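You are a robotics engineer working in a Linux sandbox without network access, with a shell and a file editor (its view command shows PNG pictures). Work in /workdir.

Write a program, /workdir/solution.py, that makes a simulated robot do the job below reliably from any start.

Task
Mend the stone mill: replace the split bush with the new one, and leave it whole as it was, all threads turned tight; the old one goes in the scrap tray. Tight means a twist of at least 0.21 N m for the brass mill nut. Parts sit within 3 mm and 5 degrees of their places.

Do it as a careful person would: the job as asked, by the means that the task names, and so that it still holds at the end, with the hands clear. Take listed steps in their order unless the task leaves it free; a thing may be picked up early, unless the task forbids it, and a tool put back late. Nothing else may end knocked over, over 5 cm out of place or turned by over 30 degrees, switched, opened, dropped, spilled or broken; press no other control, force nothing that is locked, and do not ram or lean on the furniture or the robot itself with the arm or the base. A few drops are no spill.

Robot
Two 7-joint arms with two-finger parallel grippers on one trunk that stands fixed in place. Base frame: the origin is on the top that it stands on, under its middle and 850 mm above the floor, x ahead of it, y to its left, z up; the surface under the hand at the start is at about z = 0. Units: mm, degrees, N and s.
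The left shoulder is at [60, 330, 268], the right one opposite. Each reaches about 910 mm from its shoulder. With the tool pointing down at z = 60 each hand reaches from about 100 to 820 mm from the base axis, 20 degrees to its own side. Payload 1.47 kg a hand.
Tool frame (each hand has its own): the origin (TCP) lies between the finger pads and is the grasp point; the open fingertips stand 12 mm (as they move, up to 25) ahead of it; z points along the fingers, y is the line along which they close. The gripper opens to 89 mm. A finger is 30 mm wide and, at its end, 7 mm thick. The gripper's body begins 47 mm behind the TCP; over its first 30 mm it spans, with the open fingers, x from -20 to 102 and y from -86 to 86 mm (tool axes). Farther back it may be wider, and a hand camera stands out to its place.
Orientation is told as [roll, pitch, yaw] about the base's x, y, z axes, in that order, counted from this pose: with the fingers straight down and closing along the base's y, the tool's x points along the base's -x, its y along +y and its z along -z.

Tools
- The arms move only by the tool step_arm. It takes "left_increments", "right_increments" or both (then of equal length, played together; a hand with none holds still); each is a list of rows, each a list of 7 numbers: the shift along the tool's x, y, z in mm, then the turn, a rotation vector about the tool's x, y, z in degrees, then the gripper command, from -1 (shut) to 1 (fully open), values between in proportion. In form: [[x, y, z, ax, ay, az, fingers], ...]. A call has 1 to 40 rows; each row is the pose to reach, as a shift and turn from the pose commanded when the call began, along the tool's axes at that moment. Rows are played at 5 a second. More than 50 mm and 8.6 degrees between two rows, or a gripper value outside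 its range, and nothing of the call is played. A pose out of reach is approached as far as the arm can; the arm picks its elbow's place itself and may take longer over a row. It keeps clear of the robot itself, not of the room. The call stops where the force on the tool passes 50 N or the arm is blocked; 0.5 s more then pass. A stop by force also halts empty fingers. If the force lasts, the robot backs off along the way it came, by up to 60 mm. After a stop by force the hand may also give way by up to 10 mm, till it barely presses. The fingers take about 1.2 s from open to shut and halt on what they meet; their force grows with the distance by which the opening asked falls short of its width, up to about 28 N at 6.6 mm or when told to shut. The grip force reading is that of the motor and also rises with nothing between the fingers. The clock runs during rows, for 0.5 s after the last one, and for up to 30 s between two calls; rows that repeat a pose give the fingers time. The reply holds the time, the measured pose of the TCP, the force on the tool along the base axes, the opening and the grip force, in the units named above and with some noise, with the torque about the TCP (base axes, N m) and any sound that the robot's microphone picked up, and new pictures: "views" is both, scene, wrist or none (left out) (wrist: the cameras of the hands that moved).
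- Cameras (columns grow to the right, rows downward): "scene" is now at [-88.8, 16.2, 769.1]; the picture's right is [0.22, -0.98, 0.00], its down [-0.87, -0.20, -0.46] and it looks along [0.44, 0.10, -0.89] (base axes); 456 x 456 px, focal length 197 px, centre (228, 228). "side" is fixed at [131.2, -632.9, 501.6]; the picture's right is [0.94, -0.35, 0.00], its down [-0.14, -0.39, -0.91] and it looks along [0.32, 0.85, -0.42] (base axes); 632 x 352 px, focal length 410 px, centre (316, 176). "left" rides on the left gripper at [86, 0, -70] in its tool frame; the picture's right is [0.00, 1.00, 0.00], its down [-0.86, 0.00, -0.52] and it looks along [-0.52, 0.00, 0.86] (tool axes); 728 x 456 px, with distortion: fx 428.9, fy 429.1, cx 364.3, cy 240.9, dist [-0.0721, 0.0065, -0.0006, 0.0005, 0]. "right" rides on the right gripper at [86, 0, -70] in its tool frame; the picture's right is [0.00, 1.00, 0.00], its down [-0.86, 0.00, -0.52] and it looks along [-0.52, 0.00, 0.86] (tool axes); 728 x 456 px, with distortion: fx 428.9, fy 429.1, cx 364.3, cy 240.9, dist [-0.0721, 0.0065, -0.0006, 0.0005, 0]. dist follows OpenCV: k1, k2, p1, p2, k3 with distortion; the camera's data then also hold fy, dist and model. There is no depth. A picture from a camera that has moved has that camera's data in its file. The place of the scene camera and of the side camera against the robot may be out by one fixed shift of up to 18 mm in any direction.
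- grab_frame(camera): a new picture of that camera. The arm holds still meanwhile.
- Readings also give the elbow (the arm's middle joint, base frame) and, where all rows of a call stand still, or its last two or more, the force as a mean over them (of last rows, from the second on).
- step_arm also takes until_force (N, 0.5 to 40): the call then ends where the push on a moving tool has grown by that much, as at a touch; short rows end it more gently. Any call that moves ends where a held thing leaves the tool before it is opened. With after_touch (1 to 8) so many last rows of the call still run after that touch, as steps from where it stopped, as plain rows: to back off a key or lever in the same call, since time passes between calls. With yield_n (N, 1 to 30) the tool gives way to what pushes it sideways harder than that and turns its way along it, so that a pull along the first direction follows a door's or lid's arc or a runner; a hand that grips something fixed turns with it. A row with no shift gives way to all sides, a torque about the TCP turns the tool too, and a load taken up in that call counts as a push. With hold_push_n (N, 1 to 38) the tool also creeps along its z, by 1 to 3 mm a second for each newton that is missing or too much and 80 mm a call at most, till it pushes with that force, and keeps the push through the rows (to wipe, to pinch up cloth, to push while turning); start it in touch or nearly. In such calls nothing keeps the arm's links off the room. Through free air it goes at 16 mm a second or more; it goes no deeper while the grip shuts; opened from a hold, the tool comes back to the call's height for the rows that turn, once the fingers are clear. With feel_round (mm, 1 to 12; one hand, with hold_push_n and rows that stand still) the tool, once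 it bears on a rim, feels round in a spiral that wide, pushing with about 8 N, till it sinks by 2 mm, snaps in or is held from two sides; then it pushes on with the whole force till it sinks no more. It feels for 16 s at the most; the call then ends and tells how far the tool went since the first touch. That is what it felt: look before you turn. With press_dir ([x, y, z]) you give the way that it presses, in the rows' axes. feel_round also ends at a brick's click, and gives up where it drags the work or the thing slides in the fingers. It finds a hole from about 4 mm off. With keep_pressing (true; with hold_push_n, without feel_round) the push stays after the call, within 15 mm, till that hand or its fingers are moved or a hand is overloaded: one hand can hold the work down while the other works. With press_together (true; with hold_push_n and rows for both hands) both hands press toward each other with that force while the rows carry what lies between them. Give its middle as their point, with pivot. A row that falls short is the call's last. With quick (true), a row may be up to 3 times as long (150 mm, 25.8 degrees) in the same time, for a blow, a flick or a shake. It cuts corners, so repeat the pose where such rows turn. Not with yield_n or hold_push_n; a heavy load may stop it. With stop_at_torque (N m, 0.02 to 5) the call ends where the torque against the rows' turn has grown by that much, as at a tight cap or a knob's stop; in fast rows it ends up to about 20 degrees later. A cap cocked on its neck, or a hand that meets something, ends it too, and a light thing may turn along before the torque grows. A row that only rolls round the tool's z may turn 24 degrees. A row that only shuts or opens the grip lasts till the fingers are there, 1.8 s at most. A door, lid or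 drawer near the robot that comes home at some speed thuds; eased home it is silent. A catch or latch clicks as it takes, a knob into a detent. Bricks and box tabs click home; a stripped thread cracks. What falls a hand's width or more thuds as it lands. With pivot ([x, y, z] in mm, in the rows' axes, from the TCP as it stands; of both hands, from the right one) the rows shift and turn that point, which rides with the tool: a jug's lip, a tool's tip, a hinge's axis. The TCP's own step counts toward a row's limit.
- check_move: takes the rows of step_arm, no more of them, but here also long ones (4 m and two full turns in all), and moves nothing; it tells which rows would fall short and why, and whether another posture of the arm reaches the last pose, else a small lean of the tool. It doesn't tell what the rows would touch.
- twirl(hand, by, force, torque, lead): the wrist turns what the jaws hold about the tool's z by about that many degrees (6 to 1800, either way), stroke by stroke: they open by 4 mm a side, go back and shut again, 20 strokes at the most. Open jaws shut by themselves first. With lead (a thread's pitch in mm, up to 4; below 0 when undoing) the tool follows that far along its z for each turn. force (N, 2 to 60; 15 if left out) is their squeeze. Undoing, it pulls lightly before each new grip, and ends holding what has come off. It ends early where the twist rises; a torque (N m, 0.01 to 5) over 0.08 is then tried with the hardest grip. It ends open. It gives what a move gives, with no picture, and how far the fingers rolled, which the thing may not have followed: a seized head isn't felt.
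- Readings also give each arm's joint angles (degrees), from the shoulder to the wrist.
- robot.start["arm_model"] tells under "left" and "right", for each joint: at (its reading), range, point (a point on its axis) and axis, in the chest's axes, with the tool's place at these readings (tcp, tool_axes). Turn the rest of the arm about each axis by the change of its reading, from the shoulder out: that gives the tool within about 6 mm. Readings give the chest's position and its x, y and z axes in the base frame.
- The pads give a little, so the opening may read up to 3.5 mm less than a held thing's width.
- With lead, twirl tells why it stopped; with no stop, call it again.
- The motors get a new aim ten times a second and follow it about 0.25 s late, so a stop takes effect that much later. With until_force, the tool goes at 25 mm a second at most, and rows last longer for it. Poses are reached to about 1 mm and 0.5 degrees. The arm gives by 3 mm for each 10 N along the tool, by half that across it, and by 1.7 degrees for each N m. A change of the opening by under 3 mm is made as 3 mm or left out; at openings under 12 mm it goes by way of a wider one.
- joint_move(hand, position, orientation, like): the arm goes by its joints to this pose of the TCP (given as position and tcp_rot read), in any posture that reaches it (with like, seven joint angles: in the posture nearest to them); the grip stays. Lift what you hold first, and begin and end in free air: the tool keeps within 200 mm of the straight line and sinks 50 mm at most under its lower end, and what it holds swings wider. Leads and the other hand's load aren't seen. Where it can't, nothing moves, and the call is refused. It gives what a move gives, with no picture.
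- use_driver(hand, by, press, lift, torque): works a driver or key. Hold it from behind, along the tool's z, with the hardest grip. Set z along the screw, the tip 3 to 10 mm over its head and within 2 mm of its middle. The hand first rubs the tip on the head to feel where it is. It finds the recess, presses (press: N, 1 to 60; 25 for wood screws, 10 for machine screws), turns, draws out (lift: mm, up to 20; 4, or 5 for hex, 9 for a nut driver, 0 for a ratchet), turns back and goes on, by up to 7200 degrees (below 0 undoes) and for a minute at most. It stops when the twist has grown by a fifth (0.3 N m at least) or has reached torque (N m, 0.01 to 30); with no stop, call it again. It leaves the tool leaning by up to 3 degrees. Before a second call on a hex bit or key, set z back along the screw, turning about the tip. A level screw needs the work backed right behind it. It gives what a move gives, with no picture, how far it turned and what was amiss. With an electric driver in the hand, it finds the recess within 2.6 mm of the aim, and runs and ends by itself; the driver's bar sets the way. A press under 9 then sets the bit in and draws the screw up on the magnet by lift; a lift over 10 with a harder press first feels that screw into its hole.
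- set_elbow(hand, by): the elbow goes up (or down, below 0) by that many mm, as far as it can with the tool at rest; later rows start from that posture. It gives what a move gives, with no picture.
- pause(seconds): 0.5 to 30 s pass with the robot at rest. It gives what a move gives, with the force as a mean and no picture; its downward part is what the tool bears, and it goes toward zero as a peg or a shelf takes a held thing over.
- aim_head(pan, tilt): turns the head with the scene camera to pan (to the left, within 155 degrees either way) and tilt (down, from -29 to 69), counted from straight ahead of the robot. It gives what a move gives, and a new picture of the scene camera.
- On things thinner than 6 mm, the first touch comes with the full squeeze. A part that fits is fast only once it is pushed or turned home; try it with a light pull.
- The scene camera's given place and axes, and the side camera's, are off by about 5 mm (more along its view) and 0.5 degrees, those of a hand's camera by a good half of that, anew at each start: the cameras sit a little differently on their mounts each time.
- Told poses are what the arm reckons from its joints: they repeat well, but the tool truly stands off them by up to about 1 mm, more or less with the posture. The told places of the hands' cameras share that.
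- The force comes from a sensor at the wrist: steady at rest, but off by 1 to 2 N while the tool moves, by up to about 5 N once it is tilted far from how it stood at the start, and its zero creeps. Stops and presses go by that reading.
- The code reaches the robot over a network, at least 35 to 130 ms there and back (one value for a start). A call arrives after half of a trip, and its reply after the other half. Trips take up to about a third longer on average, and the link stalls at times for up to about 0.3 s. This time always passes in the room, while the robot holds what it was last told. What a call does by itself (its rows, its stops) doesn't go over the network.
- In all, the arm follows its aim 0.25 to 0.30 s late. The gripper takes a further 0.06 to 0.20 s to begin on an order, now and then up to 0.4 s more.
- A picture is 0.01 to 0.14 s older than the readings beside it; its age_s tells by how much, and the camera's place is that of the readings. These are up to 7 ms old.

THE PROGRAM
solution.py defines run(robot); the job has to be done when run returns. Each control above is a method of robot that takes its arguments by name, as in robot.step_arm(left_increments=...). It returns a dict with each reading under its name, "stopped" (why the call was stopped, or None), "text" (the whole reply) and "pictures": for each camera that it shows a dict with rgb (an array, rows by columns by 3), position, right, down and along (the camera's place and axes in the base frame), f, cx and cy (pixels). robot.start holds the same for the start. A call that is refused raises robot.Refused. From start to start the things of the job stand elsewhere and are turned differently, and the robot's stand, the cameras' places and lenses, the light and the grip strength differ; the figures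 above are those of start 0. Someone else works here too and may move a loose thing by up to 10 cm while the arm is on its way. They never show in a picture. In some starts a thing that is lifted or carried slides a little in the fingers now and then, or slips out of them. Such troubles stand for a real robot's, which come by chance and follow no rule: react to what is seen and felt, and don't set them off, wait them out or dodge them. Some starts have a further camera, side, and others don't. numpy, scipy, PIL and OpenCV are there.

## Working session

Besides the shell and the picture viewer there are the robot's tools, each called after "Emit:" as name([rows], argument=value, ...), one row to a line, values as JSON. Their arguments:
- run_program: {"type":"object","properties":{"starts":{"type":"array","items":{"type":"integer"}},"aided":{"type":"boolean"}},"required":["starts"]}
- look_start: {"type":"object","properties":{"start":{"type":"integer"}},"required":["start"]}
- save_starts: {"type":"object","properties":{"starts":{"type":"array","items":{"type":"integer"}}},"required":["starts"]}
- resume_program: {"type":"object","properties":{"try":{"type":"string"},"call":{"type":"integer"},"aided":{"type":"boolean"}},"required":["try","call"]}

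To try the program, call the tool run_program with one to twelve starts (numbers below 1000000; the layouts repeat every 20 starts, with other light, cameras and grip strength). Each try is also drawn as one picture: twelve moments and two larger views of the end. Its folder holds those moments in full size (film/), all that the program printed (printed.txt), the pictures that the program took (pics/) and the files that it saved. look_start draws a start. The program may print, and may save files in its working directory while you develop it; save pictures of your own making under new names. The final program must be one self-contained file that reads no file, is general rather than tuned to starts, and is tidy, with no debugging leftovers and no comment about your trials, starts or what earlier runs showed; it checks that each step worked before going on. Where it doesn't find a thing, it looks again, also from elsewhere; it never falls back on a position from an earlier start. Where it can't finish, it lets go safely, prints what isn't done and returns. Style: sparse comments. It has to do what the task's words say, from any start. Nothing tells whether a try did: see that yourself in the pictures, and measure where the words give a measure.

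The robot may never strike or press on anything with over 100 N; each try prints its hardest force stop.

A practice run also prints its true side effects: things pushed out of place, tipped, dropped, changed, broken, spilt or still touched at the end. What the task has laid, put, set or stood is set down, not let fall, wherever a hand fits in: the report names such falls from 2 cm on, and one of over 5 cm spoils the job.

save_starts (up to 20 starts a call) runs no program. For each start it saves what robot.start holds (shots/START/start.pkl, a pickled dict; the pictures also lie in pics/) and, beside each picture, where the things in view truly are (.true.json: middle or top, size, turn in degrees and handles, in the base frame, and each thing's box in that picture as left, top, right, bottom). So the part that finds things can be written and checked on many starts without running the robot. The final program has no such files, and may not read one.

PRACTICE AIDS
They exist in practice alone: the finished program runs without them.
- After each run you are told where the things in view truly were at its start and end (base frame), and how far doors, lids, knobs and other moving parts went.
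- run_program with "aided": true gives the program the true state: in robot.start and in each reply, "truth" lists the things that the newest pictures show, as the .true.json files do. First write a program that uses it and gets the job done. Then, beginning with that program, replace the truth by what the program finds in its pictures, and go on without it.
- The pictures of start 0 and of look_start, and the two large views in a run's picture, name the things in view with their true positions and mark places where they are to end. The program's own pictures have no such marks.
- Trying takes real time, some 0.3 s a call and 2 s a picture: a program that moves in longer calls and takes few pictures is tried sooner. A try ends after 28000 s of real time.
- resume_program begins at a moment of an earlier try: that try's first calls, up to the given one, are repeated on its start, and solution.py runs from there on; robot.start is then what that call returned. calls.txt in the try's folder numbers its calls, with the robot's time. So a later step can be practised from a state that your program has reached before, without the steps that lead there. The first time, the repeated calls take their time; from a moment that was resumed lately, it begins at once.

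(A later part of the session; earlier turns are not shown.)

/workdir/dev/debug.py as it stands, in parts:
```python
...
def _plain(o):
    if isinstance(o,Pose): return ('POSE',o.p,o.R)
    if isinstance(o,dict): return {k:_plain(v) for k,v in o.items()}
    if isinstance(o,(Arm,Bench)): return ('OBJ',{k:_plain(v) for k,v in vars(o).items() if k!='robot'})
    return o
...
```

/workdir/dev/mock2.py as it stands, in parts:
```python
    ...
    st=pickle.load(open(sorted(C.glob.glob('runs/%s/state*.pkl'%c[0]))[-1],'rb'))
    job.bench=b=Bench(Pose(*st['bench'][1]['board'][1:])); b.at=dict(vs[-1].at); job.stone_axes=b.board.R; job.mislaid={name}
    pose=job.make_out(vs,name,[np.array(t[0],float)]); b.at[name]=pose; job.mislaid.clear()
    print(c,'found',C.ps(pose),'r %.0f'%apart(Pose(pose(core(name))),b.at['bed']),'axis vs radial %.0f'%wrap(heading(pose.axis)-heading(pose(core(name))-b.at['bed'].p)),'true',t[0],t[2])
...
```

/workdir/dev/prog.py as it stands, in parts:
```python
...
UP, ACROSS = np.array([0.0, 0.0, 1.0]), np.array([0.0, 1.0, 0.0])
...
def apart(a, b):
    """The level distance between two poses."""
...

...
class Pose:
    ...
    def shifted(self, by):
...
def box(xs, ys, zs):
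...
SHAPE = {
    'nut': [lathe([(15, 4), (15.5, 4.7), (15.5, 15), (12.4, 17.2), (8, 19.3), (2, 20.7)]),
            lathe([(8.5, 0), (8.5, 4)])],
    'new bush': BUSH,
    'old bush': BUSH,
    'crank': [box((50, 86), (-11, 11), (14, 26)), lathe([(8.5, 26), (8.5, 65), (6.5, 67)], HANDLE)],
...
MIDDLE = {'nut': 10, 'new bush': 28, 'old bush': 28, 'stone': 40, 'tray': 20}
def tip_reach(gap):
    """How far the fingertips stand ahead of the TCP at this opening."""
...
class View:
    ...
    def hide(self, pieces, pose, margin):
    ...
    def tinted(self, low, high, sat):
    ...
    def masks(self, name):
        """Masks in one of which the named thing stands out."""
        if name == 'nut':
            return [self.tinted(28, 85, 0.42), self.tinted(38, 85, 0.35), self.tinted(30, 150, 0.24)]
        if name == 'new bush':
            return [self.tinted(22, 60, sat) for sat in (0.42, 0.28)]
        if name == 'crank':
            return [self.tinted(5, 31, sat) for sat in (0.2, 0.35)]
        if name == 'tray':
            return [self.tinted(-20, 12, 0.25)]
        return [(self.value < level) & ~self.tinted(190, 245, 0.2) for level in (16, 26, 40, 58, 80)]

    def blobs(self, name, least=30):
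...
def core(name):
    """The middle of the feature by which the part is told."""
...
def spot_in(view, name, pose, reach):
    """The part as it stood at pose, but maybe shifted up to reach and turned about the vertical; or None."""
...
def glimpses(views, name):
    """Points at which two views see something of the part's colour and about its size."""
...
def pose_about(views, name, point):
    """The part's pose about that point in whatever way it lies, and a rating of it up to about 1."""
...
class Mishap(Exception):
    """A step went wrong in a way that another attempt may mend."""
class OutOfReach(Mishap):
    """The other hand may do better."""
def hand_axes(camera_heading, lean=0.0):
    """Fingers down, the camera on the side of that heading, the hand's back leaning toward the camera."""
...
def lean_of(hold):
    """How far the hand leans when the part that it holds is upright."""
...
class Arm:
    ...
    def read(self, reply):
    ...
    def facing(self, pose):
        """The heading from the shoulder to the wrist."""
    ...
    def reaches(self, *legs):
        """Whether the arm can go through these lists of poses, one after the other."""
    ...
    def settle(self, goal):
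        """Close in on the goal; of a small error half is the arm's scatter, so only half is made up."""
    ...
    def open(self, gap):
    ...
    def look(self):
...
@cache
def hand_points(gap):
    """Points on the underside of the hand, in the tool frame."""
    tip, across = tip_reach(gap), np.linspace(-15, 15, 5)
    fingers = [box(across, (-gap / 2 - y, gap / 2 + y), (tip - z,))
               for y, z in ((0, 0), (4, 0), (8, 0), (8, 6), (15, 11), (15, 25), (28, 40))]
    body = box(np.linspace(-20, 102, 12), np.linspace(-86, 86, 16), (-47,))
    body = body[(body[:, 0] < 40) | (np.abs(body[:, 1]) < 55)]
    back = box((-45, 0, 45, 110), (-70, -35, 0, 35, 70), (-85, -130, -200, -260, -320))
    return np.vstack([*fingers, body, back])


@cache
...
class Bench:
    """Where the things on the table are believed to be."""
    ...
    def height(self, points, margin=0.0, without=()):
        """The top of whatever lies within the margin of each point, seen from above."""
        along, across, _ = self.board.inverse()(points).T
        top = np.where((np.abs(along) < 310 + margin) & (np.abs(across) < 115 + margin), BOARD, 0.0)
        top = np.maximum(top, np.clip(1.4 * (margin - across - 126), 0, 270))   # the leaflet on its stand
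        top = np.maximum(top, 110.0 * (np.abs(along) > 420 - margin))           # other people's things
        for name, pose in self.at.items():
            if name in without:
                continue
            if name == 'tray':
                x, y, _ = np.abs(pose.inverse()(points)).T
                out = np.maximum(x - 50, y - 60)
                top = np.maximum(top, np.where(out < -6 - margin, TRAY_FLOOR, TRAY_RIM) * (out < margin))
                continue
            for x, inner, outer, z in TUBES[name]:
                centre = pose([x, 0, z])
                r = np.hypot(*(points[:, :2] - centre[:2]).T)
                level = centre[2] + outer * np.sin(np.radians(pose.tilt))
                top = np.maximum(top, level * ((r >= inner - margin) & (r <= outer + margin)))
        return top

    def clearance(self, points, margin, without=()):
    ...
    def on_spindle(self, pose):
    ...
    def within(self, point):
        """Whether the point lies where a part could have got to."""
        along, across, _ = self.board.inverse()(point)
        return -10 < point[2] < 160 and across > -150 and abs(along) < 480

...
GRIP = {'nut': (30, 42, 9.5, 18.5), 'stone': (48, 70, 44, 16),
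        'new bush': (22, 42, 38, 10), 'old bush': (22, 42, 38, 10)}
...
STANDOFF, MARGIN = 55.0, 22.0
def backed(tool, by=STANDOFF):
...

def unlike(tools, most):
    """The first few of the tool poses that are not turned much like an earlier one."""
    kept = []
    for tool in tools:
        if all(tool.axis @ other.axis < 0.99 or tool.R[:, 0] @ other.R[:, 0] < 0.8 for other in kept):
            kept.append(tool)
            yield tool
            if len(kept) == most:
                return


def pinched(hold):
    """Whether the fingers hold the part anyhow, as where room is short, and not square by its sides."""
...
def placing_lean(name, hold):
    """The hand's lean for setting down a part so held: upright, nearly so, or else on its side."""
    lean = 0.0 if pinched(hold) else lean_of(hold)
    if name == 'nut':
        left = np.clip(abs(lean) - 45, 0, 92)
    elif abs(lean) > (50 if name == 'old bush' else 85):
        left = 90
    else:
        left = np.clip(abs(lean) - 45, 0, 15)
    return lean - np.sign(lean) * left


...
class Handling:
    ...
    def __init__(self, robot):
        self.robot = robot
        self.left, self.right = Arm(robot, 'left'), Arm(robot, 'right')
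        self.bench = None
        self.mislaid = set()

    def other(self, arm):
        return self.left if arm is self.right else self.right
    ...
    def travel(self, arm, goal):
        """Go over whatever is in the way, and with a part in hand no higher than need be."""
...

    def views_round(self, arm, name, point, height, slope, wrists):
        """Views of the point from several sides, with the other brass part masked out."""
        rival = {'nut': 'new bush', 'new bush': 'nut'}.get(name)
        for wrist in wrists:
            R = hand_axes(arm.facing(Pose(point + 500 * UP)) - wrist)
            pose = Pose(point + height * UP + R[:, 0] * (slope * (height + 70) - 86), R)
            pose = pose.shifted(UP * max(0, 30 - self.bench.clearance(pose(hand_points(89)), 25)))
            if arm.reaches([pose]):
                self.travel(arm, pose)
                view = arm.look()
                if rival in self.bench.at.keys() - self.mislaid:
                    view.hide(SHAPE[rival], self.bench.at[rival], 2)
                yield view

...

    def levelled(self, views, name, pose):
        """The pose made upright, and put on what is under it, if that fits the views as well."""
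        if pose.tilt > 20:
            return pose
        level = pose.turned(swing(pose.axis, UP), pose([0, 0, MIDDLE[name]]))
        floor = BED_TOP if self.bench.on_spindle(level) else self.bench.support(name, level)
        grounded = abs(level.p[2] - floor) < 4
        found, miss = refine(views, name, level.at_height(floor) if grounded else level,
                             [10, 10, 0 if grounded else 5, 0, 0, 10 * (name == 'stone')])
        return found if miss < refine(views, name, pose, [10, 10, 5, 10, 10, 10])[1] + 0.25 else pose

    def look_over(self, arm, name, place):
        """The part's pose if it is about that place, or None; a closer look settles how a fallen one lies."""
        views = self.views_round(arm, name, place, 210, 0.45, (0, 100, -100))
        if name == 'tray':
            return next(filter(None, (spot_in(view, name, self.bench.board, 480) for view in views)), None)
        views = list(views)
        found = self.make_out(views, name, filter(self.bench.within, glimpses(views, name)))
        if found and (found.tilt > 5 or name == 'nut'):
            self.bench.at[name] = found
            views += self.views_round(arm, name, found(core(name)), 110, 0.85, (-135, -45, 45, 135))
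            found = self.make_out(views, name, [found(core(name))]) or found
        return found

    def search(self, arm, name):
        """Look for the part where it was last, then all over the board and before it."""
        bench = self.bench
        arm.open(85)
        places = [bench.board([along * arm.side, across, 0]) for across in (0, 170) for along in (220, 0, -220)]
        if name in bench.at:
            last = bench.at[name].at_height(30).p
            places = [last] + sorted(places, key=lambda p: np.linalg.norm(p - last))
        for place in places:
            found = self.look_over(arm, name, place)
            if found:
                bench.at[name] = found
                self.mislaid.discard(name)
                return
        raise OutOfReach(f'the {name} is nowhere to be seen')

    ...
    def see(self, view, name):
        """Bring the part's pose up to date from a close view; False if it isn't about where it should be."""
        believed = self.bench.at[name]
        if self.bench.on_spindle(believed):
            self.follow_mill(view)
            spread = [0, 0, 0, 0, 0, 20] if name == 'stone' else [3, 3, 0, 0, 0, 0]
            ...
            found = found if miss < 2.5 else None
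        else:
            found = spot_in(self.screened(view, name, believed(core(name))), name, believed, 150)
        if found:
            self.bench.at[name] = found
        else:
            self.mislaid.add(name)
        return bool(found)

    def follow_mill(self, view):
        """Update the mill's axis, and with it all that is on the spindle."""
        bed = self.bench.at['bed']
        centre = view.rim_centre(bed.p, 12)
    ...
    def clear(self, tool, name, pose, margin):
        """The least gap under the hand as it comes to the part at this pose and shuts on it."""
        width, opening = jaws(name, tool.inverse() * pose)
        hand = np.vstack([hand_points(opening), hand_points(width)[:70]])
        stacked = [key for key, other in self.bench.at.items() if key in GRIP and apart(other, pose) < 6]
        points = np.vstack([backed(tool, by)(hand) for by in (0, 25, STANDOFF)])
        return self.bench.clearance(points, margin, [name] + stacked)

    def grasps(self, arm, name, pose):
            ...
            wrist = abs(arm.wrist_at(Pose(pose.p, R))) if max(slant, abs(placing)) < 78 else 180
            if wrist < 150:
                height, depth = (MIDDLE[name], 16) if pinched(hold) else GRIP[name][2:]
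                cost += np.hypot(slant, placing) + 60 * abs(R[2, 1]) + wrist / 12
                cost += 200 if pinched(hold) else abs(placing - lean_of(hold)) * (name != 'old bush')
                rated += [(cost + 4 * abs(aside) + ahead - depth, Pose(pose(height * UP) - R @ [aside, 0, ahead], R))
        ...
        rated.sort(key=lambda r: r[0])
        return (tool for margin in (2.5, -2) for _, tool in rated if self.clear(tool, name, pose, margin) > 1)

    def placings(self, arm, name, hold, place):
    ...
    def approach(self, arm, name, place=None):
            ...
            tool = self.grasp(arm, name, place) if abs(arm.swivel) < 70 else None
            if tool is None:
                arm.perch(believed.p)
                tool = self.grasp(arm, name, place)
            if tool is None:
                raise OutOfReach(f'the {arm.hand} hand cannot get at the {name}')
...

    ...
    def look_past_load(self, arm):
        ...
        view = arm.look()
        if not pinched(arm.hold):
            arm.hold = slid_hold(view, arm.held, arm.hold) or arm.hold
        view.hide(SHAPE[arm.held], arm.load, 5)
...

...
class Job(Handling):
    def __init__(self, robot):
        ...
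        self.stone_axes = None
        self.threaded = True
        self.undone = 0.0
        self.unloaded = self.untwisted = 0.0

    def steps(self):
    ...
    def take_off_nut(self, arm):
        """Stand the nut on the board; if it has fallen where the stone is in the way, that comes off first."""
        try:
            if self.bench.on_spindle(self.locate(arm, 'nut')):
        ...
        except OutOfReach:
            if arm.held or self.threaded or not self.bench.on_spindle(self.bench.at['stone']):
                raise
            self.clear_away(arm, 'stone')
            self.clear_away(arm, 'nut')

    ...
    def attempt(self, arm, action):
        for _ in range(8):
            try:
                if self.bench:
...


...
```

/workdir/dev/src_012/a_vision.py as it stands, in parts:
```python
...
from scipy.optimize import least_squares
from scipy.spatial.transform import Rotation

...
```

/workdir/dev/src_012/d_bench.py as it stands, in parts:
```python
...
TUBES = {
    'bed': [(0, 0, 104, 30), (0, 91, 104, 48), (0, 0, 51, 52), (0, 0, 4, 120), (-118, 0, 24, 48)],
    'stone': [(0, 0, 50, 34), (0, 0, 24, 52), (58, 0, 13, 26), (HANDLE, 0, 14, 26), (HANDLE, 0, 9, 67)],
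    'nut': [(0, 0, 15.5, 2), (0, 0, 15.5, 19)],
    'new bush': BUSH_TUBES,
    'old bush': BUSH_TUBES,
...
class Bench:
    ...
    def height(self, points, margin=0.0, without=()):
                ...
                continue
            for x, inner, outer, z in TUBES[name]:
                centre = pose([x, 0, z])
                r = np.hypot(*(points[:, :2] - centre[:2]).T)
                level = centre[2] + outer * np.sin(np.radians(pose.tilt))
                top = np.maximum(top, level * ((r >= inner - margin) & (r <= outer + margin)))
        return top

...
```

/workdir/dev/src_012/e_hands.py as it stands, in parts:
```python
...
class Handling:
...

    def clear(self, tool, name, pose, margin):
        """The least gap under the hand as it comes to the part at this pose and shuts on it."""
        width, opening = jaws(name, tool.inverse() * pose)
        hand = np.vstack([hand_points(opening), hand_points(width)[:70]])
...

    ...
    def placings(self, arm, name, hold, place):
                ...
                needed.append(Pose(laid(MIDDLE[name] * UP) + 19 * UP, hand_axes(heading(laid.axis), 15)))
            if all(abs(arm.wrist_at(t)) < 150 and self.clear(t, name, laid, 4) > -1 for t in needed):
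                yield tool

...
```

```bash
cd /workdir && python3 - <<'E'
import re
def sub(f,a,b):
    s=open(f).read(); assert s.count(a)==1,(f,a,s.count(a)); open(f,'w').write(s.replace(a,b))
V,F,A,B,H,J=['src/'+n for n in('a_vision.py','b_find.py','c_arm.py','d_bench.py','e_hands.py','f_job.py')]
sub(V,'''        return [(self.value < level) & ~self.tinted(190, 245, 0.2) for level in (16, 26, 40, 58, 80)]
''','''        dark = [(self.value < level) & ~self.tinted(190, 245, 0.2) for level in (16, 26, 40, 58, 80)]
        if name == 'bore':
            return dark
        smooth = cv2.GaussianBlur(self.img, (0, 0), 1.5)
        warmth = (smooth[..., 0] - smooth[..., 1]) / (smooth.max(2) + 15)   # tells the split bush from shadows
        return dark + [mask & (warmth > least) for mask in dark[2:] for least in (0.01, 0.025, 0.05)]
''')
sub(B,'''@cache
def hand_points(gap):
    """Points on the underside of the hand, in the tool frame."""
    tip, across = tip_reach(gap), np.linspace(-15, 15, 5)
    fingers = [box(across, (-gap / 2 - y, gap / 2 + y), (tip - z,))
               for y, z in ((0, 0), (4, 0), (8, 0), (8, 6), (15, 11), (15, 25), (28, 40))]
    body = box(np.linspace(-20, 102, 12), np.linspace(-86, 86, 16), (-47,))
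    body = body[(body[:, 0] < 40) | (np.abs(body[:, 1]) < 55)]
    back = box((-45, 0, 45, 110), (-70, -35, 0, 35, 70), (-85, -130, -200, -260, -320))
    return np.vstack([*fingers, body, back])
''','''@cache
def finger_points(gap):
    return np.vstack([box(np.linspace(-15, 15, 5), (-gap / 2 - y, gap / 2 + y), (tip_reach(gap) - z,))
                      for y, z in ((0, 0), (4, 0), (8, 0), (8, 6), (15, 11), (15, 25), (28, 40))])


@cache
def body_points():
    palm = box(np.linspace(-20, 102, 12), np.linspace(-86, 86, 16), (-47,))
    back = box((-45, 0, 45, 110), (-70, -35, 0, 35, 70), (-85, -130, -200, -260, -320))
    return np.vstack([palm[(palm[:, 0] < 40) | (np.abs(palm[:, 1]) < 55)], back])


def hand_points(gap):
    """Points on the underside of the hand, in the tool frame."""
    return np.vstack([finger_points(gap), body_points()])
''')
sub(B,'''        top = np.maximum(top, 110.0''','''        top = np.maximum(top, 225.0 * (across < -118) * (along > 100))          # the scale's pan
        top = np.maximum(top, 110.0''')
sub(B,"return -10 < point[2] < 160","return 0 < point[2] < 160")
sub(H,'''def unlike(tools, most):
    """The first few of the tool poses that are not turned much like an earlier one."""
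    kept = []
    for tool in tools:
        if all(tool.axis @ other.axis < 0.99 or tool.R[:, 0] @ other.R[:, 0] < 0.8 for other in kept):
''','''def turned_alike(a, b):
    return a.axis @ b.axis > 0.99 and a.R[:, 0] @ b.R[:, 0] > 0.8


def unlike(tools, most):
    """The first few of the tool poses that are not turned much like an earlier one."""
    kept = []
    for tool in tools:
        if not any(turned_alike(tool, other) for other in kept):
''')
sub(H,"left = np.clip(abs(lean) - 45, 0, 92)\n","left = np.clip(abs(lean) - 45, 0, 92) if abs(lean) < 168 else abs(lean)\n")
sub(H,'''        self.mislaid = set()
''','''        self.mislaid = set()
        self.blocked = []   # grasps, measured from the part's middle, at which the fingers met something
''')
s=open(H).read()
a=s.index("    def views_round("); b=s.index("    def levelled(")
s=s[:a]+'''    def mask_rival(self, view, name):
        """The view with the other brass part masked out."""
        rival = {'nut': 'new bush', 'new bush': 'nut'}.get(name)
        if rival in self.bench.at.keys() - self.mislaid:
            view.hide(SHAPE[rival], self.bench.at[rival], 2)
        return view

    def views_round(self, arm, name, point, height, slope, wrists):
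        """Views of the point from several sides."""
        for wrist in wrists:
            for share in (1, 0.55):
                R = hand_axes(arm.facing(Pose(point + 500 * UP)) - share * wrist)
                pose = Pose(point + height * UP + R[:, 0] * (slope * (height + 70) - 86), R)
                pose = pose.shifted(UP * max(0, 30 - self.bench.clearance(pose(hand_points(89)), 25)))
                if arm.reaches([pose]):
                    self.travel(arm, pose)
                    yield self.mask_rival(arm.look(), name)
                    break

    def screened(self, view, name, point):
        return view.screened(lambda points: self.bench.height(points, 0, {name} | self.mislaid), point)

    def make_out(self, views, name, points):
        """The poses of the part that the views suggest about these points, the likeliest first."""
        rated = []
        for point in filter(self.bench.within, points):
            screened = [self.screened(view, name, point) for view in views]
            pose, rating = pose_about(screened, name, point)
            if rating > 0.6 and self.bench.within(pose(core(name)) - 5 * UP):
                rated.append((rating, self.levelled(screened, name, pose)))
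        return [pose for _, pose in sorted(rated, key=lambda r: -r[0])]

'''+s[b:]
a=s.index("        found = self.make_out(views, name, filter("); b=s.index("    def search(")
s=s[:a]+'''        for found in self.make_out(views, name, glimpses(views, name))[:2]:
            if found.tilt < 5 and name != 'nut':
                return found
            self.bench.at[name] = found
            closer = list(self.views_round(arm, name, found(core(name)), 110, 0.85, (-135, -45, 45, 135)))
            confirmed = self.make_out(views + closer, name, [found(core(name))])
            if confirmed:
                return confirmed[0]
        return None

'''+s[b:]
open(H,'w').write(s)
sub(H,'''            found = spot_in(self.screened(view, name, believed(core(name))), name, believed, 150)
''','''            view = self.screened(self.mask_rival(view, name), name, believed(core(name)))
            found = spot_in(view, name, believed, 150)
''')
sub(H,'''        hand = np.vstack([hand_points(opening), hand_points(width)[:70]])
        stacked = [key for key, other in self.bench.at.items() if key in GRIP and apart(other, pose) < 6]
        points = np.vstack([backed(tool, by)(hand) for by in (0, 25, STANDOFF)])
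        return self.bench.clearance(points, margin, [name] + stacked)
''','''        fingers = np.vstack([finger_points(opening), finger_points(width)])
        stacked = [key for key, other in self.bench.at.items() if key in GRIP and apart(other, pose) < 6]
        way = [backed(tool, by) for by in (0, 25, STANDOFF)]
        return min(self.bench.clearance(np.vstack([hand(points) for hand in way]), room, [name] + stacked)
                   for points, room in ((fingers, margin), (body_points(), 8)))

    def was_blocked(self, tool, name):
        offset = tool.p - self.bench.at[name](MIDDLE[name] * UP)
        return any(turned_alike(tool, other) and np.linalg.norm(offset - other.p) < 3 for other in self.blocked)
''')
sub(H,'''            if wrist < 150:
''','''            if wrist < 165:
''')
sub(H,"+ 60 * abs(R[2, 1]) + wrist / 12\n","+ 60 * abs(R[2, 1]) + wrist / 12 + 100 * (wrist > 150)\n")
sub(H,'''        return (tool for margin in (2.5, -2) for _, tool in rated if self.clear(tool, name, pose, margin) > 1)
''','''        tools = [tool for _, tool in rated if not self.was_blocked(tool, name)]
        return (tool for margin in (2.5, 0.5, -1.5) for tool in tools if self.clear(tool, name, pose, margin) > 1)
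''')
sub(H,'''            if tool is None:
                raise OutOfReach(f'the {arm.hand} hand cannot get at the {name}')
''','''            if tool is None:
                self.mislaid.add(name)
                raise OutOfReach(f'the {arm.hand} hand cannot get at the {name}')
''')
sub(H,'''            self.mislaid.add(name)
            raise Mishap(f'the fingers met something on their way to the {name}')
        arm.settle(tool)
''','''            self.mislaid.add(name)
            self.blocked.append(tool.shifted(-self.bench.at[name](MIDDLE[name] * UP)))
            raise Mishap(f'the fingers met something on their way to the {name}')
        self.blocked.clear()
        arm.settle(tool)
''')
sub(H,"        if not pinched(arm.hold):\n            arm.hold = slid_hold","        if not pinched(arm.hold) and abs(lean_of(arm.hold)) < 33:\n            arm.hold = slid_hold")
sub(J,'''        """Stand the nut on the board; if it has fallen where the stone is in the way, that comes off first."""
''','''        """Stand the nut on the board; if it has fallen where neither hand gets at it, the stone comes off first."""
''')
sub(J,'''            if arm.held or self.threaded or not self.bench.on_spindle(self.bench.at['stone']):
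                raise
''','''            self.foiled.add(arm)
            if arm.held or self.threaded or len(self.foiled) < 2 or not self.bench.on_spindle(self.bench.at['stone']):
                raise
''')
sub(J,'''        self.threaded = True
        self.undone = 0.0
''','''        self.threaded = True
        self.foiled = set()
        self.undone = 0.0
''')
sub(J,"for _ in range(8):\n            try:","for _ in range(12):\n            try:")
E
sed -i "s/if isinstance(o,(Arm,Bench)): return/if isinstance(o,(set,list)): return [str(x) for x in o]\n    if isinstance(o,(Arm,Bench)): return/" dev/debug.py
dev/build.sh; awk 'length>120' dev/prog.py; cat dev/cases.py | head -60; timeout 500 python3 dev/mock.py
```

```text
from data import *
def bench_of(v):
    b=Bench(v.at['bed']); b.at=dict(v.at); return b
def groups(run,first,n):
    return [lv('runs/%s/v%03d.pkl'%(run,k)) for k in range(first,first+n)]
# run, key, first view, count
CASES=[('011_start21','nut',18,2),('011_start21','nut',24,2),('011_start20','nut',18,2),('011_start21','nut',38,2),('011_start26','nut',36,2),('011_start28','nut',18,2),('011_start31','nut',18,3),
('011_start23','nut',49,2),('011_start29','nut',34,3),('011_start29','nut',37,3),
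('011_start24','new bush',30,3),('011_start24','new bush',33,3),('011_start24','new bush',40,3),('011_start20','new bush',30,2),('011_start26','new bush',27,2),('011_start30','new bush',30,2),('010_start19','new bush',27,2),
('011_start24','old bush',24,2),('010_start17','old bush',27,2),('011_start23','stone',21,3),('011_start23','stone',24,3),('011_start23','stone',27,3),('011_start23','stone',30,3),('011_start23','stone',33,3),('011_start22','stone',21,2),('011_start25','stone',31,2),('011_start27','stone',30,2),('011_start30','stone',21,2)]
if __name__=='__main__':
    import subprocess
    for s in (22,25,27,30):
        print(s,subprocess.run("sed -n '/INJECTED drop of stone/,$p' runs/011_start%d/log.txt | grep -o 'PIC v0.. \\w* \\S*search\\|levelled.*\\|TRUE stone.*' | head -6 | cut -c1-60| paste -sd'|'"%s,shell=True,capture_output=True,text=True).stdout)
    for c in CASES:
        vs=groups(c[0],c[2],c[3]); print(c,[v.who.split('/')[-2][:3] for v in vs],vs[-1].seen[c[1].split()[0]])
new bush [200. 300.   8.] 0
   took new bush  rel lean 0 slant 0 hold [ 0.  0. 20.] wrist 3
   final tilt 0 lean 0
   0.8 s, 3 checks
new bush [256. 216.  25.] 96
   took new bush  rel lean 95 slant 1 hold [10.  -0.  18.1] wrist 128
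   put new bush [299. 165.  25.] tilt 90 lean 5
   took new bush  rel lean 45 slant 45 hold [ 7.1 -0.  26.1] wrist 96
   put new bush [300. 192.   8.] tilt 0 lean 45
   took new bush  rel lean 0 slant 0 hold [ 0.  0. 20.] wrist 43
   final tilt 0 lean 0
   4.5 s, 10 checks
new bush [246. 190.  25.] 96
   took new bush  rel lean 75 slant 21 hold [ 9.7 -0.  21.6] wrist -94
   put new bush [221. 190.   8.] tilt 0 lean 60
   took new bush  rel lean 0 slant 0 hold [ 0.  0. 20.] wrist 7
   final tilt 0 lean 0
   2.3 s, 6 checks
new bush [276.  92.  55.] 96
   MISHAP the left hand cannot get at the new bush
   24.7 s, 0 checks
old bush [ 200. -157.   25.] 96
   took old bush  rel lean -95 slant 1 hold [-10.   -0.   18.1] wrist -42
   final tilt 90 lean 5
   1.6 s, 3 checks
nut [ 197. -140.   23.] 90
   took nut  rel lean -75 slant 15 hold [ 0.5 -0.  18.4] wrist -40
   put nut [ 203. -114.    8.] tilt 0 lean 45
   took nut  rel lean 0 slant 0 hold [ 0. -0. 18.] wrist -1
   final tilt 0 lean 0
   4.5 s, 6 checks
nut [ 195. -130.   29.] 180
   took nut  rel lean -165 slant 15 hold [ 0.1 -0.  19. ] wrist 48
   put nut [ 196. -112.   24.] tilt 92 lean 73
   took nut  rel lean -77 slant 15 hold [ 0.5 -0.  18.4] wrist 30
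   put nut [ 203. -114.    8.] tilt 0 lean 45
   took nut  rel lean 0 slant 0 hold [-0.  0. 18.] wrist 3
   final tilt 0 lean 0
   10.7 s, 11 checks
nut [280. -40.  38.] 0
   took nut  rel lean 0 slant 0 hold [ 4. -0. 18.] wrist 143
   final tilt 0 lean 0
   5.9 s, 3 checks
nut [270. -40.  53.] 90
   took nut PINCH rel lean 180 slant 0 hold [ 0.  0. 19.] wrist 143
   put nut [ 352. -100.   24.] tilt 90 lean 0
   took nut  rel lean 50 slant 40 hold [-0.4 -0.  18.2] wrist -65
   put nut [ 205. -109.    8.] tilt 0 lean 45
   took nut  rel lean 0 slant 0 hold [-0. -0. 18.] wrist 47
   final tilt 0 lean 0
   22.2 s, 9 checks
```

```bash
cd /workdir && python3 - <<'E'
def sub(f,a,b):
    s=open(f).read(); assert s.count(a)==1,(f,a,s.count(a)); open(f,'w').write(s.replace(a,b))
V,F,A,B,H,J=['src/'+n for n in('a_vision.py','b_find.py','c_arm.py','d_bench.py','e_hands.py','f_job.py')]
sub(B,"return 0 < point[2] < 160","return -10 < point[2] < 160")
sub(H,"if rating > 0.6 and self.bench.within(pose(core(name)) - 5 * UP):","if rating > 0.6 and self.bench.within(pose(core(name))) and pose(core(name))[2] > 5:")
E
cp dev/prog.py /tmp/prog_new.py; cat dev/src_012/[a-f]_*.py > dev/prog.py; timeout 500 python3 dev/mock.py | sed -n 17,26p; dev/build.sh
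sed -i "s/pose=job.make_out(vs,name,\[np.array(t\[0\],float)\]);/pose=(job.make_out(vs,name,[np.array(t[0],float)])+[None])[0]\n    if pose is None: print(c,'NOT FOUND'); continue\n    pass;/" dev/mock2.py
sed -i "s/('011_start24','old bush',24,2),('010_start17'/('011_start24','old bush',24,2),('012_start41','old bush',40,2),('012_start44','old bush',24,2),('012_start49','old bush',24,2),('010_start17'/" dev/cases.py
timeout 550 python3 dev/tri.py old
```

```text
new bush [276.  92.  55.] 96
   MISHAP the left hand cannot get at the new bush
   11.2 s, 0 checks
old bush [ 200. -157.   25.] 96
   took old bush  rel lean -95 slant 1 hold [-10.   -0.   18.1] wrist -42
   final tilt 90 lean 5
   1.3 s, 3 checks
nut [ 197. -140.   23.] 90
   took nut  rel lean -75 slant 15 hold [ 0.5 -0.  18.4] wrist -40
   put nut [ 203. -114.    8.] tilt 0 lean 45
start24 old bush 24 true t0: 9 pts d1.2 t0 r0.92 | d1.3 t0 r0.91 | d1.7 t0 r0.91 31s
start41 old bush 40 true t0: 7 pts d1.8 t1 r0.74 | d1.6 t1 r0.72 | d15.4 t0 r0.57 17s
start44 old bush 24 true t0: 7 pts d1.3 t0 r0.79 | d1.6 t0 r0.79 | d33.3 t10 r0.62 15s
start49 old bush 24 true t60: 9 pts d1.6 t60 r0.86 | d1.7 t60 r0.86 | d2.0 t60 r0.86 33s
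start17 old bush 27 true t0: 7 pts d2.1 t0 r0.89 | d2.1 t0 r0.89 | d159.6 t93 r0.43 21s
```

```bash
cd /workdir && grep -n "PIC\|INJECTED\|!!" runs/012_start43/log.txt | sed -n 30,60p | cut -c1-110; echo; grep -n "PIC\|INJECTED\|!!" runs/012_start46/log.txt | sed -n 25,60p | cut -c1-110
```

```text
330:   #216 PIC v030 right slide_on/over_spindle/pick/approach/look
344:   #225 PIC v031 right slide_on/over_spindle/carry/look_past_load/look
355:   #231 PIC v032 right slide_on/release/look
364:   #236 PIC v033 right start_nut/over_spindle/pick/approach/look
380:!! INJECTED drop of nut on 70 [262.1 30.0 123.5]
385:!! Trying again: the nut slipped out of the fingers
391:   #253 PIC v034 right locate/search/look_over/views_round/look
394:   #256 PIC v035 right locate/search/look_over/views_round/look
401:   #261 PIC v036 right locate/search/look_over/views_round/look
404:   #264 PIC v037 right locate/search/look_over/views_round/look
407:   #267 PIC v038 right locate/search/look_over/views_round/look
415:   #272 PIC v039 right take_off_nut/clear_away/pick/approach/look
420:!! Trying again: the fingers met something on their way to the nut
425:   #279 PIC v040 right locate/search/look_over/views_round/look
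428:   #282 PIC v041 right locate/search/look_over/views_round/look
435:   #287 PIC v042 right locate/search/look_over/views_round/look
438:   #290 PIC v043 right locate/search/look_over/views_round/look
441:   #293 PIC v044 right locate/search/look_over/views_round/look
449:   #298 PIC v045 right take_off_nut/clear_away/pick/approach/look
453:!! Trying again: the fingers met something on their way to the nut
459:   #304 PIC v046 right locate/search/look_over/views_round/look
462:   #307 PIC v047 right locate/search/look_over/views_round/look
469:   #312 PIC v048 right locate/search/look_over/views_round/look
472:   #315 PIC v049 right locate/search/look_over/views_round/look
475:   #318 PIC v050 right locate/search/look_over/views_round/look
483:   #323 PIC v051 right take_off_nut/clear_away/pick/approach/look
488:!! Trying again: the fingers met something on their way to the nut
494:   #329 PIC v052 right locate/search/look_over/views_round/look
497:   #332 PIC v053 right locate/search/look_over/views_round/look
504:   #337 PIC v054 right locate/search/look_over/views_round/look
507:   #340 PIC v055 right locate/search/look_over/views_round/look

266:   #175 PIC v025 right scrap_old_bush/set_down/release/look
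278:   #183 PIC v026 left slide_on/over_spindle/pick/approach/look
291:!! INJECTED drop of new bush on 30 [280.4 130.3 149.5]
296:!! Trying again: the new bush slipped out of the fingers
302:   #197 PIC v027 left locate/search/look_over/views_round/look
305:   #200 PIC v028 left locate/search/look_over/views_round/look
314:   #206 PIC v029 left slide_on/over_spindle/pick/approach/look
331:   #217 PIC v030 left slide_on/over_spindle/carry/look_past_load/look
345:   #225 PIC v031 left slide_on/release/look
357:   #233 PIC v032 right slide_on/over_spindle/pick/approach/look
374:!! Trying again: the stone slipped out of the fingers
380:   #248 PIC v033 right locate/search/look_over/views_round/look
383:   #251 PIC v034 right locate/search/look_over/views_round/look
392:   #257 PIC v035 right slide_on/over_spindle/pick/approach/look
409:   #269 PIC v036 right slide_on/over_spindle/carry/look_past_load/look
423:   #276 PIC v037 right slide_on/release/look
432:   #281 PIC v038 right start_nut/over_spindle/pick/approach/look
450:!! INJECTED drop of nut on 80 [243.7 36.3 116.8]
455:!! Trying again: the nut slipped out of the fingers
461:   #301 PIC v039 right locate/search/look_over/views_round/look
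464:   #304 PIC v040 right locate/search/look_over/views_round/look
471:   #309 PIC v041 right locate/search/look_over/views_round/look
474:   #312 PIC v042 right locate/search/look_over/views_round/look
477:   #315 PIC v043 right locate/search/look_over/views_round/look
493:   #326 PIC v044 right take_off_nut/clear_away/pick/approach/look
506:   #333 PIC v045 right clear_away/put_aside/carry/look_past_load/look
514:   #338 PIC v046 right clear_away/put_aside/set_down/release/look
525:!! Trying again: the right hand cannot get at the nut
546:!! Trying again: the left hand cannot get at the nut
557:!! Trying again: the right hand cannot get at the nut
578:!! Trying again: the left hand cannot get at the nut
589:!! Trying again: the right hand cannot get at the nut
610:!! Trying again: the left hand cannot get at the nut
621:!! Trying again: the right hand cannot get at the nut
624:!! Not done: screw the nut on tight
625:!! real 2786 calls 424 pics 46
```

```bash
cd /workdir && sed -n 408,424p runs/012_start43/log.txt | cut -c1-260; python3 - <<'E'
s=open('dev/mock2.py').read()
s=s.replace("real=[","real=[('012_start43','nut',34,5),('012_start46','nut',39,5),('012_start41','old bush',40,2),('012_start44','old bush',24,2),('012_start49','old bush',24,2),")
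s=s.replace("job.bench=b=Bench(","job.blocked=[]; job.bench=b=Bench(")
open('dev/mock2.py','w').write(s)
E
timeout 570 python3 dev/mock2.py 2>&1 | cut -c1-200
```

```text
  > pose_about nut [257.7 41.1 51.7] h-62 t85.7 mid [254.0 31.9 52.4] axis h-112 n5 rating 0.86
  > levelled [257.7 41.1 51.7] h-62 t85.7
   #268 check every row is in reach
   #269 check every row is in reach
  > grasp right nut [256.7 34.9 71.4] h48 t180.0 lean (85, np.True_)
   #270 t468 r clear_away/pick/approach/open  [274.1 -32.3 163.5] [-0.4 0.0 106.5] F [-0.3 -0.2 0.2] Tz 0.01 gap 41.6 q3,7 15 124 
   #271 t473 r approach/travel/_follow/follow  [255.7 35.1 126.4] [0.0 -0.4 -131.8] F [-0.3 -0.4 0.1] Tz 0.0 gap 41.6 q3,7 13 13 
   #272 PIC v039 right take_off_nut/clear_away/pick/approach/look
  > spot_in nut [257.6 41.2 51.7] h-62 t85.7
  > see nut True [257.6 41.2 51.7] h-62 t85.7
   #273 t475 r grip/settle/_follow/follow  [256.8 35.1 126.4] [0.0 -0.4 -131.9] F [-0.3 -0.3 0.0] Tz 0.01 gap 41.6 q3,7 13 13 
   #274 t478 r pick/grip/_follow/follow until=5 [256.2 34.7 79.8] [0.0 0.2 -131.8] F [-0.5 -0.8 1.3] Tz 0.01 gap 41.6 q3,7 13 15 stopped in row 11 (right hand): the force on the tool changed by as much as was asked; the commanded pose now lies on the row's lin
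!! Trying again: the fingers met something on their way to the nut
   #275 t479 r recover/_follow/follow  [256.4 35.3 135.4] [0.0 0.3 -131.8] F [-0.3 -0.3 0.0] Tz 0.0 gap 41.6 q3,7 13 13 
   #276 t481 r take_off_nut/locate/search/open  [256.4 35.3 135.2] [0.0 0.2 -131.8] F [-0.4 -0.3 0.0] Tz 0.0 gap 84.8 q3,7 13 13 
   #277 check every row is in reach
   #278 t483 r views_round/travel/_follow/follow  [276.1 75.6 239.6] [-0.1 0.3 -118.6] F [-0.2 -0.6 -0.1] Tz -0.01 gap 84.8 q3,7 13 0 
```

```bash
cd /workdir && python3 - <<'E'
def sub(f,a,b):
    s=open(f).read(); assert s.count(a)==1,(f,a,s.count(a)); open(f,'w').write(s.replace(a,b))
V,F,A,B,H,J=['src/'+n for n in('a_vision.py','b_find.py','c_arm.py','d_bench.py','e_hands.py','f_job.py')]
sub(H,'''    def clear(self, tool, name, pose, margin):
        """The least gap under the hand as it comes to the part at this pose and shuts on it."""
''','''    def clear(self, tool, name, pose, margin, gap=1):
        """Whether that gap stays under the hand as it comes to the part at this pose and shuts on it."""
''')
sub(H,'''        return min(self.bench.clearance(np.vstack([hand(points) for hand in way]), room, [name] + stacked)
''','''        return all(self.bench.clearance(np.vstack([hand(points) for hand in way]), room, [name] + stacked) > gap
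''')
sub(H,"self.clear(tool, name, pose, margin) > 1)","self.clear(tool, name, pose, margin))")
sub(H,"self.clear(t, name, laid, 4) > -1 for","self.clear(t, name, laid, 4, -1) for")
sub(B,'''            for x, inner, outer, z in TUBES[name]:
                centre = pose([x, 0, z])
                r = np.hypot(*(points[:, :2] - centre[:2]).T)
                level = centre[2] + outer * np.sin(np.radians(pose.tilt))
                top = np.maximum(top, level * ((r >= inner - margin) & (r <= outer + margin)))
''','''            x, inner, outer, z = np.array(TUBES[name], float).T
            centres = pose(np.c_[x, 0 * x, z])
            r = cdist(points[:, :2], centres[:, :2])
            levels = centres[:, 2] + outer * np.sin(np.radians(pose.tilt))
            top = np.maximum(top, (levels * ((r >= inner - margin) & (r <= outer + margin))).max(1))
''')
sub(V,"from scipy.spatial.transform","from scipy.spatial.distance import cdist\nfrom scipy.spatial.transform")
E
dev/build.sh; timeout 200 python3 -u dev/mock.py | grep " s, "; (timeout 1500 python3 -u dev/mock2.py > /tmp/m2.txt 2>&1 &) ; sleep 400; cut -c1-200 /tmp/m2.txt
```

```text
   1.1 s, 3 checks
   4.3 s, 10 checks
   2.5 s, 6 checks
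   16.6 s, 0 checks
   1.2 s, 3 checks
   4.0 s, 6 checks
   9.1 s, 11 checks
   3.9 s, 3 checks
   15.1 s, 9 checks
('012_start43', 'nut', 34, 5) found [257.7  41.2  51.7] h-63 t85.8 r 75 axis vs radial 24 true [254.0, 33.0, 52.0] 84
   took nut PINCH rel lean -85 slant 0 hold [ 8.  0. 19.] wrist -161
   put nut [354. -44.  23.] tilt 86 lean 0
   took nut  rel lean 56 slant 30 hold [-0.4 -0.  18.2] wrist -66
   put nut [219. -32.   8.] tilt 0 lean 45
   took nut  rel lean 0 slant 0 hold [-0. -0. 18.] wrist -135
   OK right
   16.9 s, 8 checks
   took nut PINCH rel lean -86 slant 0 hold [ 8.  0. 19.] wrist 76
   put nut [228. -25.  23.] tilt 86 lean 0
   took nut  rel lean -50 slant 36 hold [ 0.4 -0.  18.2] wrist 46
   put nut [220. -32.   8.] tilt 0 lean 45
   took nut  rel lean 0 slant 0 hold [-0.  0. 18.] wrist 73
   OK left
   16.5 s, 8 checks
('012_start46', 'nut', 39, 5) found [242.6  40.6  56.5] h175 t177.3 r 76 axis vs radial -74 true [242.0, 40.0, 48.0] 180
   MISHAP the right hand cannot get at the nut
   48.5 s, 2 checks
   took nut  rel lean -179 slant 0 hold [ 8. -0. 19.] wrist 69
   put nut [214. -26.  29.] tilt 179 lean 0
   took nut  rel lean -179 slant 0 hold [ 0.  0. 19.] wrist 53
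   put nut [214. -26.  29.] tilt 179 lean 0
   took nut  rel lean -175 slant 4 hold [ 0.  0. 19.] wrist 51
   put nut [214. -25.  29.] tilt 175 lean 0
   took nut  rel lean -175 slant 0 hold [ 0. -0. 19.] wrist 53
   put nut [214. -25.  29.] tilt 175 lean 0
   took nut  rel lean -175 slant 0 hold [ 0.  0. 19.] wrist 53
   put nut [214. -25.  29.] tilt 175 lean 0
   MISHAP the nut does not stand up
   58.9 s, 53 checks
('012_start41', 'old bush', 40, 2) found [245.4  18.2  38. ] h-9 t0.0 r 69 axis vs radial 5 true [247.0, 18.0, 66.0] 0
   took old bush  rel lean 0 slant 0 hold [-0.  0. 20.] wrist 0
   OK right
   1.4 s, 2 checks
   took old bush  rel lean 0 slant 0 hold [ 0.  0. 20.] wrist -1
   OK left
   1.5 s, 2 checks
('012_start44', 'old bush', 24, 2) found [247.8 -81.8  38. ] h7 t0.0 r 69 axis vs radial 45 true [248.0, -82.0, 66.0] 0
   took old bush  rel lean 0 slant 0 hold [-0. -0. 20.] wrist 7
   OK right
   1.4 s, 2 checks
   took old bush  rel lean 0 slant 0 hold [ 0.  0. 20.] wrist -6
   OK left
   1.4 s, 2 checks
('012_start49', 'old bush', 24, 2) found [314.6  12.   50.8] h120 t59.6 r 61 axis vs radial -179 true [316.0, 37.0, 66.0] 60
   took old bush  rel lean -75 slant 15 hold [-9.7 -0.  21.6] wrist -40
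   OK right
   1.4 s, 2 checks
   took old bush  rel lean 75 slant 15 hold [ 9.7  0.  21.6] wrist 36
   OK left
   1.9 s, 2 checks
('011_start21', 'nut', 38, 2) found [228.9   4.3  49.8] h74 t81.5 r 78 axis vs radial -143 true [227.0, 13.0, 52.0] 85
   MISHAP the right hand cannot get at the nut
   40.1 s, 0 checks
   took nut PINCH rel lean 79 slant 0 hold [ 8. -0. 19.] wrist 47
   put nut [183. -31.  23.] tilt 81 lean 0
   took nut  rel lean -40 slant 41 hold [ 0.3  0.  18.1] wrist 49
   put nut [175. -37.   8.] tilt 0 lean 40
   took nut  rel lean 0 slant 0 hold [ 0.  0. 18.] wrist 58
   OK left
   18.7 s, 8 checks
('011_start26', 'nut', 36, 2) found [274.8  22.5  50.7] h108 t80.5 r 74 axis vs radial -106 true [267.0, 28.0, 52.0] 84
   took nut PINCH rel lean 64 slant 0 hold [ 8.  0. 19.] wrist 162
   put nut [348. -24.  22.] tilt 80 lean 0
   took nut  rel lean 50 slant 30 hold [-0.4  0.  18.2] wrist -62
   put nut [213. -27.   8.] tilt 0 lean 45
   took nut  rel lean 0 slant 0 hold [-0.  0. 18.] wrist -150
   OK right
   18.7 s, 8 checks
   took nut PINCH rel lean 56 slant 0 hold [ 8.  0. 16.] wrist 53
   put nut [220. -20.  22.] tilt 80 lean 0
   took nut  rel lean -45 slant 35 hold [ 0.4 -0.  18.1] wrist 49
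   put nut [214. -27.   8.] tilt 0 lean 45
   took nut  rel lean 0 slant 0 hold [ 0. -0. 18.] wrist 54
   OK left
   16.2 s, 8 checks
('011_start31', 'nut', 18, 3) found [209.9  43.1  55.8] h62 t95.8 r 67 axis vs radial 104 true [204.0, 34.0, 52.0] 84
   took nut PINCH rel lean 146 slant 30 hold [-0.  0. 16.] wrist -53
   put nut [199. 138.  26.] tilt 101 lean 0
   took nut  rel lean 50 slant 51 hold [-0.4 -0.  18.7] wrist 95
   put nut [188. 137.   8.] tilt 0 lean 45
   took nut  rel lean 0 slant 0 hold [-0.  0. 18.] wrist -10
   OK right
   15.9 s, 8 checks
   took nut PINCH rel lean 146 slant 30 hold [-0.  0. 16.] wrist 143
   put nut [199. 128.  26.] tilt 101 lean 0
   took nut  rel lean -60 slant 41 hold [ 0.4  0.  18.3] wrist 68
   put nut [259. 151.   8.] tilt 0 lean 45
   took nut  rel lean 0 slant 0 hold [-0.  0. 18.] wrist -123
   OK left
   16.0 s, 8 checks
('011_start29', 'nut', 37, 3) found [291.7 161.6  57.3] h160 t129.1 r 62 axis vs radial -178 true [295.0, 156.0, 53.0] 125
   MISHAP the right hand cannot get at the nut
   52.1 s, 0 checks
```

```bash
cd /workdir && sleep 200; cut -c1-200 /tmp/m2.txt | sed -n '/011_start29/,$p'; pgrep -f mock2
```

```text
('011_start29', 'nut', 37, 3) found [291.7 161.6  57.3] h160 t129.1 r 62 axis vs radial -178 true [295.0, 156.0, 53.0] 125
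   MISHAP the right hand cannot get at the nut
   52.1 s, 0 checks
   MISHAP the left hand cannot get at the nut
   42.5 s, 0 checks
('011_start20', 'nut', 18, 2) found [313.4 136.8  97.1] h150 t39.7 r 38 axis vs radial 16 true [308.0, 141.0, 106.0] 38
   took nut  rel lean -38 slant 0 hold [ 0.3 -0.  18.1] wrist -70
   put nut [262. 254.   8.] tilt 0 lean 38
   took nut  rel lean 0 slant 0 hold [ 0.  0. 18.] wrist -16
   OK right
   3.6 s, 5 checks
   took nut  rel lean 38 slant 0 hold [-0.3  0.  18.1] wrist 11
   put nut [351. 272.   8.] tilt 0 lean 38
   took nut  rel lean 0 slant 0 hold [-0.  0. 18.] wrist -92
   OK left
   3.7 s, 5 checks
('011_start24', 'new bush', 33, 3) found [229.6  99.5  24.7] h-133 t96.7 r 140 axis vs radial 25 true [211.0, 121.0, 21.0] 96
   took new bush  rel lean -95 slant 2 hold [-18.    0.   18.1] wrist -55
   put new bush [160. 100.  25.] tilt 90 lean 5
   took new bush  rel lean -70 slant 20 hold [-9.4 -0.  22.4] wrist 1
   put new bush [166. 120.   8.] tilt 0 lean 55
   took new bush  rel lean 0 slant 0 hold [-0.  0. 20.] wrist -2
   OK right
   13.6 s, 8 checks
   took new bush  rel lean 95 slant 2 hold [18.  -0.  18.1] wrist -4
   put new bush [168.  99.  25.] tilt 90 lean 5
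   took new bush  rel lean 45 slant 45 hold [ 7.1 -0.  26.1] wrist 96
   put new bush [168. 127.   8.] tilt 0 lean 45
   took new bush  rel lean 0 slant 0 hold [ 0.  0. 20.] wrist -1
   OK left
   12.9 s, 8 checks
('011_start24', 'new bush', 40, 3) found [229.3  98.5  23.9] h32 t97.8 r 139 axis vs radial 25 true [211.0, 121.0, 21.0] 96
   took new bush  rel lean -95 slant 3 hold [-18.   -0.   18.1] wrist -55
   put new bush [160. 100.  25.] tilt 90 lean 5
   took new bush  rel lean -70 slant 20 hold [-9.4 -0.  22.4] wrist 1
   put new bush [166. 120.   8.] tilt 0 lean 55
   took new bush  rel lean 0 slant 0 hold [-0.  0. 20.] wrist 2
   OK right
   14.1 s, 8 checks
   took new bush  rel lean 95 slant 3 hold [18.   0.  18.1] wrist -5
   put new bush [168.  99.  25.] tilt 90 lean 5
   took new bush  rel lean 45 slant 45 hold [ 7.1 -0.  26.1] wrist 96
   put new bush [168. 127.   8.] tilt 0 lean 45
   took new bush  rel lean 0 slant 0 hold [-0.  0. 20.] wrist -2
   OK left
   12.9 s, 8 checks
('011_start20', 'new bush', 30, 2) found [326.8 178.6  53.6] h72 t78.3 r 75 axis vs radial -62 true [353.0, 185.0, 60.0] 77
   took new bush PINCH rel lean -69 slant 12 hold [-4. -0. 16.] wrist -38
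   put new bush [236.   5.  25.] tilt 90 lean 0
   took new bush  rel lean 90 slant 0 hold [10. -0. 19.] wrist -78
   put new bush [256.  13.  25.] tilt 90 lean 0
   took new bush  rel lean 50 slant 40 hold [ 7.7 -0.  25.4] wrist -59
   put new bush [254. -13.   8.] tilt 0 lean 45
   took new bush  rel lean 0 slant 0 hold [ 0.  0. 20.] wrist 4
   OK right
   10.8 s, 11 checks
   took new bush PINCH rel lean 61 slant 12 hold [-4. -0. 16.] wrist -136
   put new bush [304. 402.  25.] tilt 90 lean 0
   took new bush  rel lean 50 slant 40 hold [ 7.7 -0.  25.4] wrist -131
   put new bush [309. 375.   8.] tilt 0 lean 45
   took new bush  rel lean 0 slant 0 hold [ 0.  0. 20.] wrist -7
   OK left
   8.8 s, 8 checks
('011_start24', 'old bush', 24, 2) found [248.4 -42.9  60. ] h-5 t0.0 r 29 axis vs radial -169 true [248.0, -42.0, 88.0] 0
   took old bush  rel lean 0 slant 0 hold [ 0. -0. 20.] wrist -3
   OK right
   1.3 s, 2 checks
   took old bush  rel lean 0 slant 0 hold [-0. -0. 20.] wrist -3
   OK left
   1.3 s, 2 checks
```

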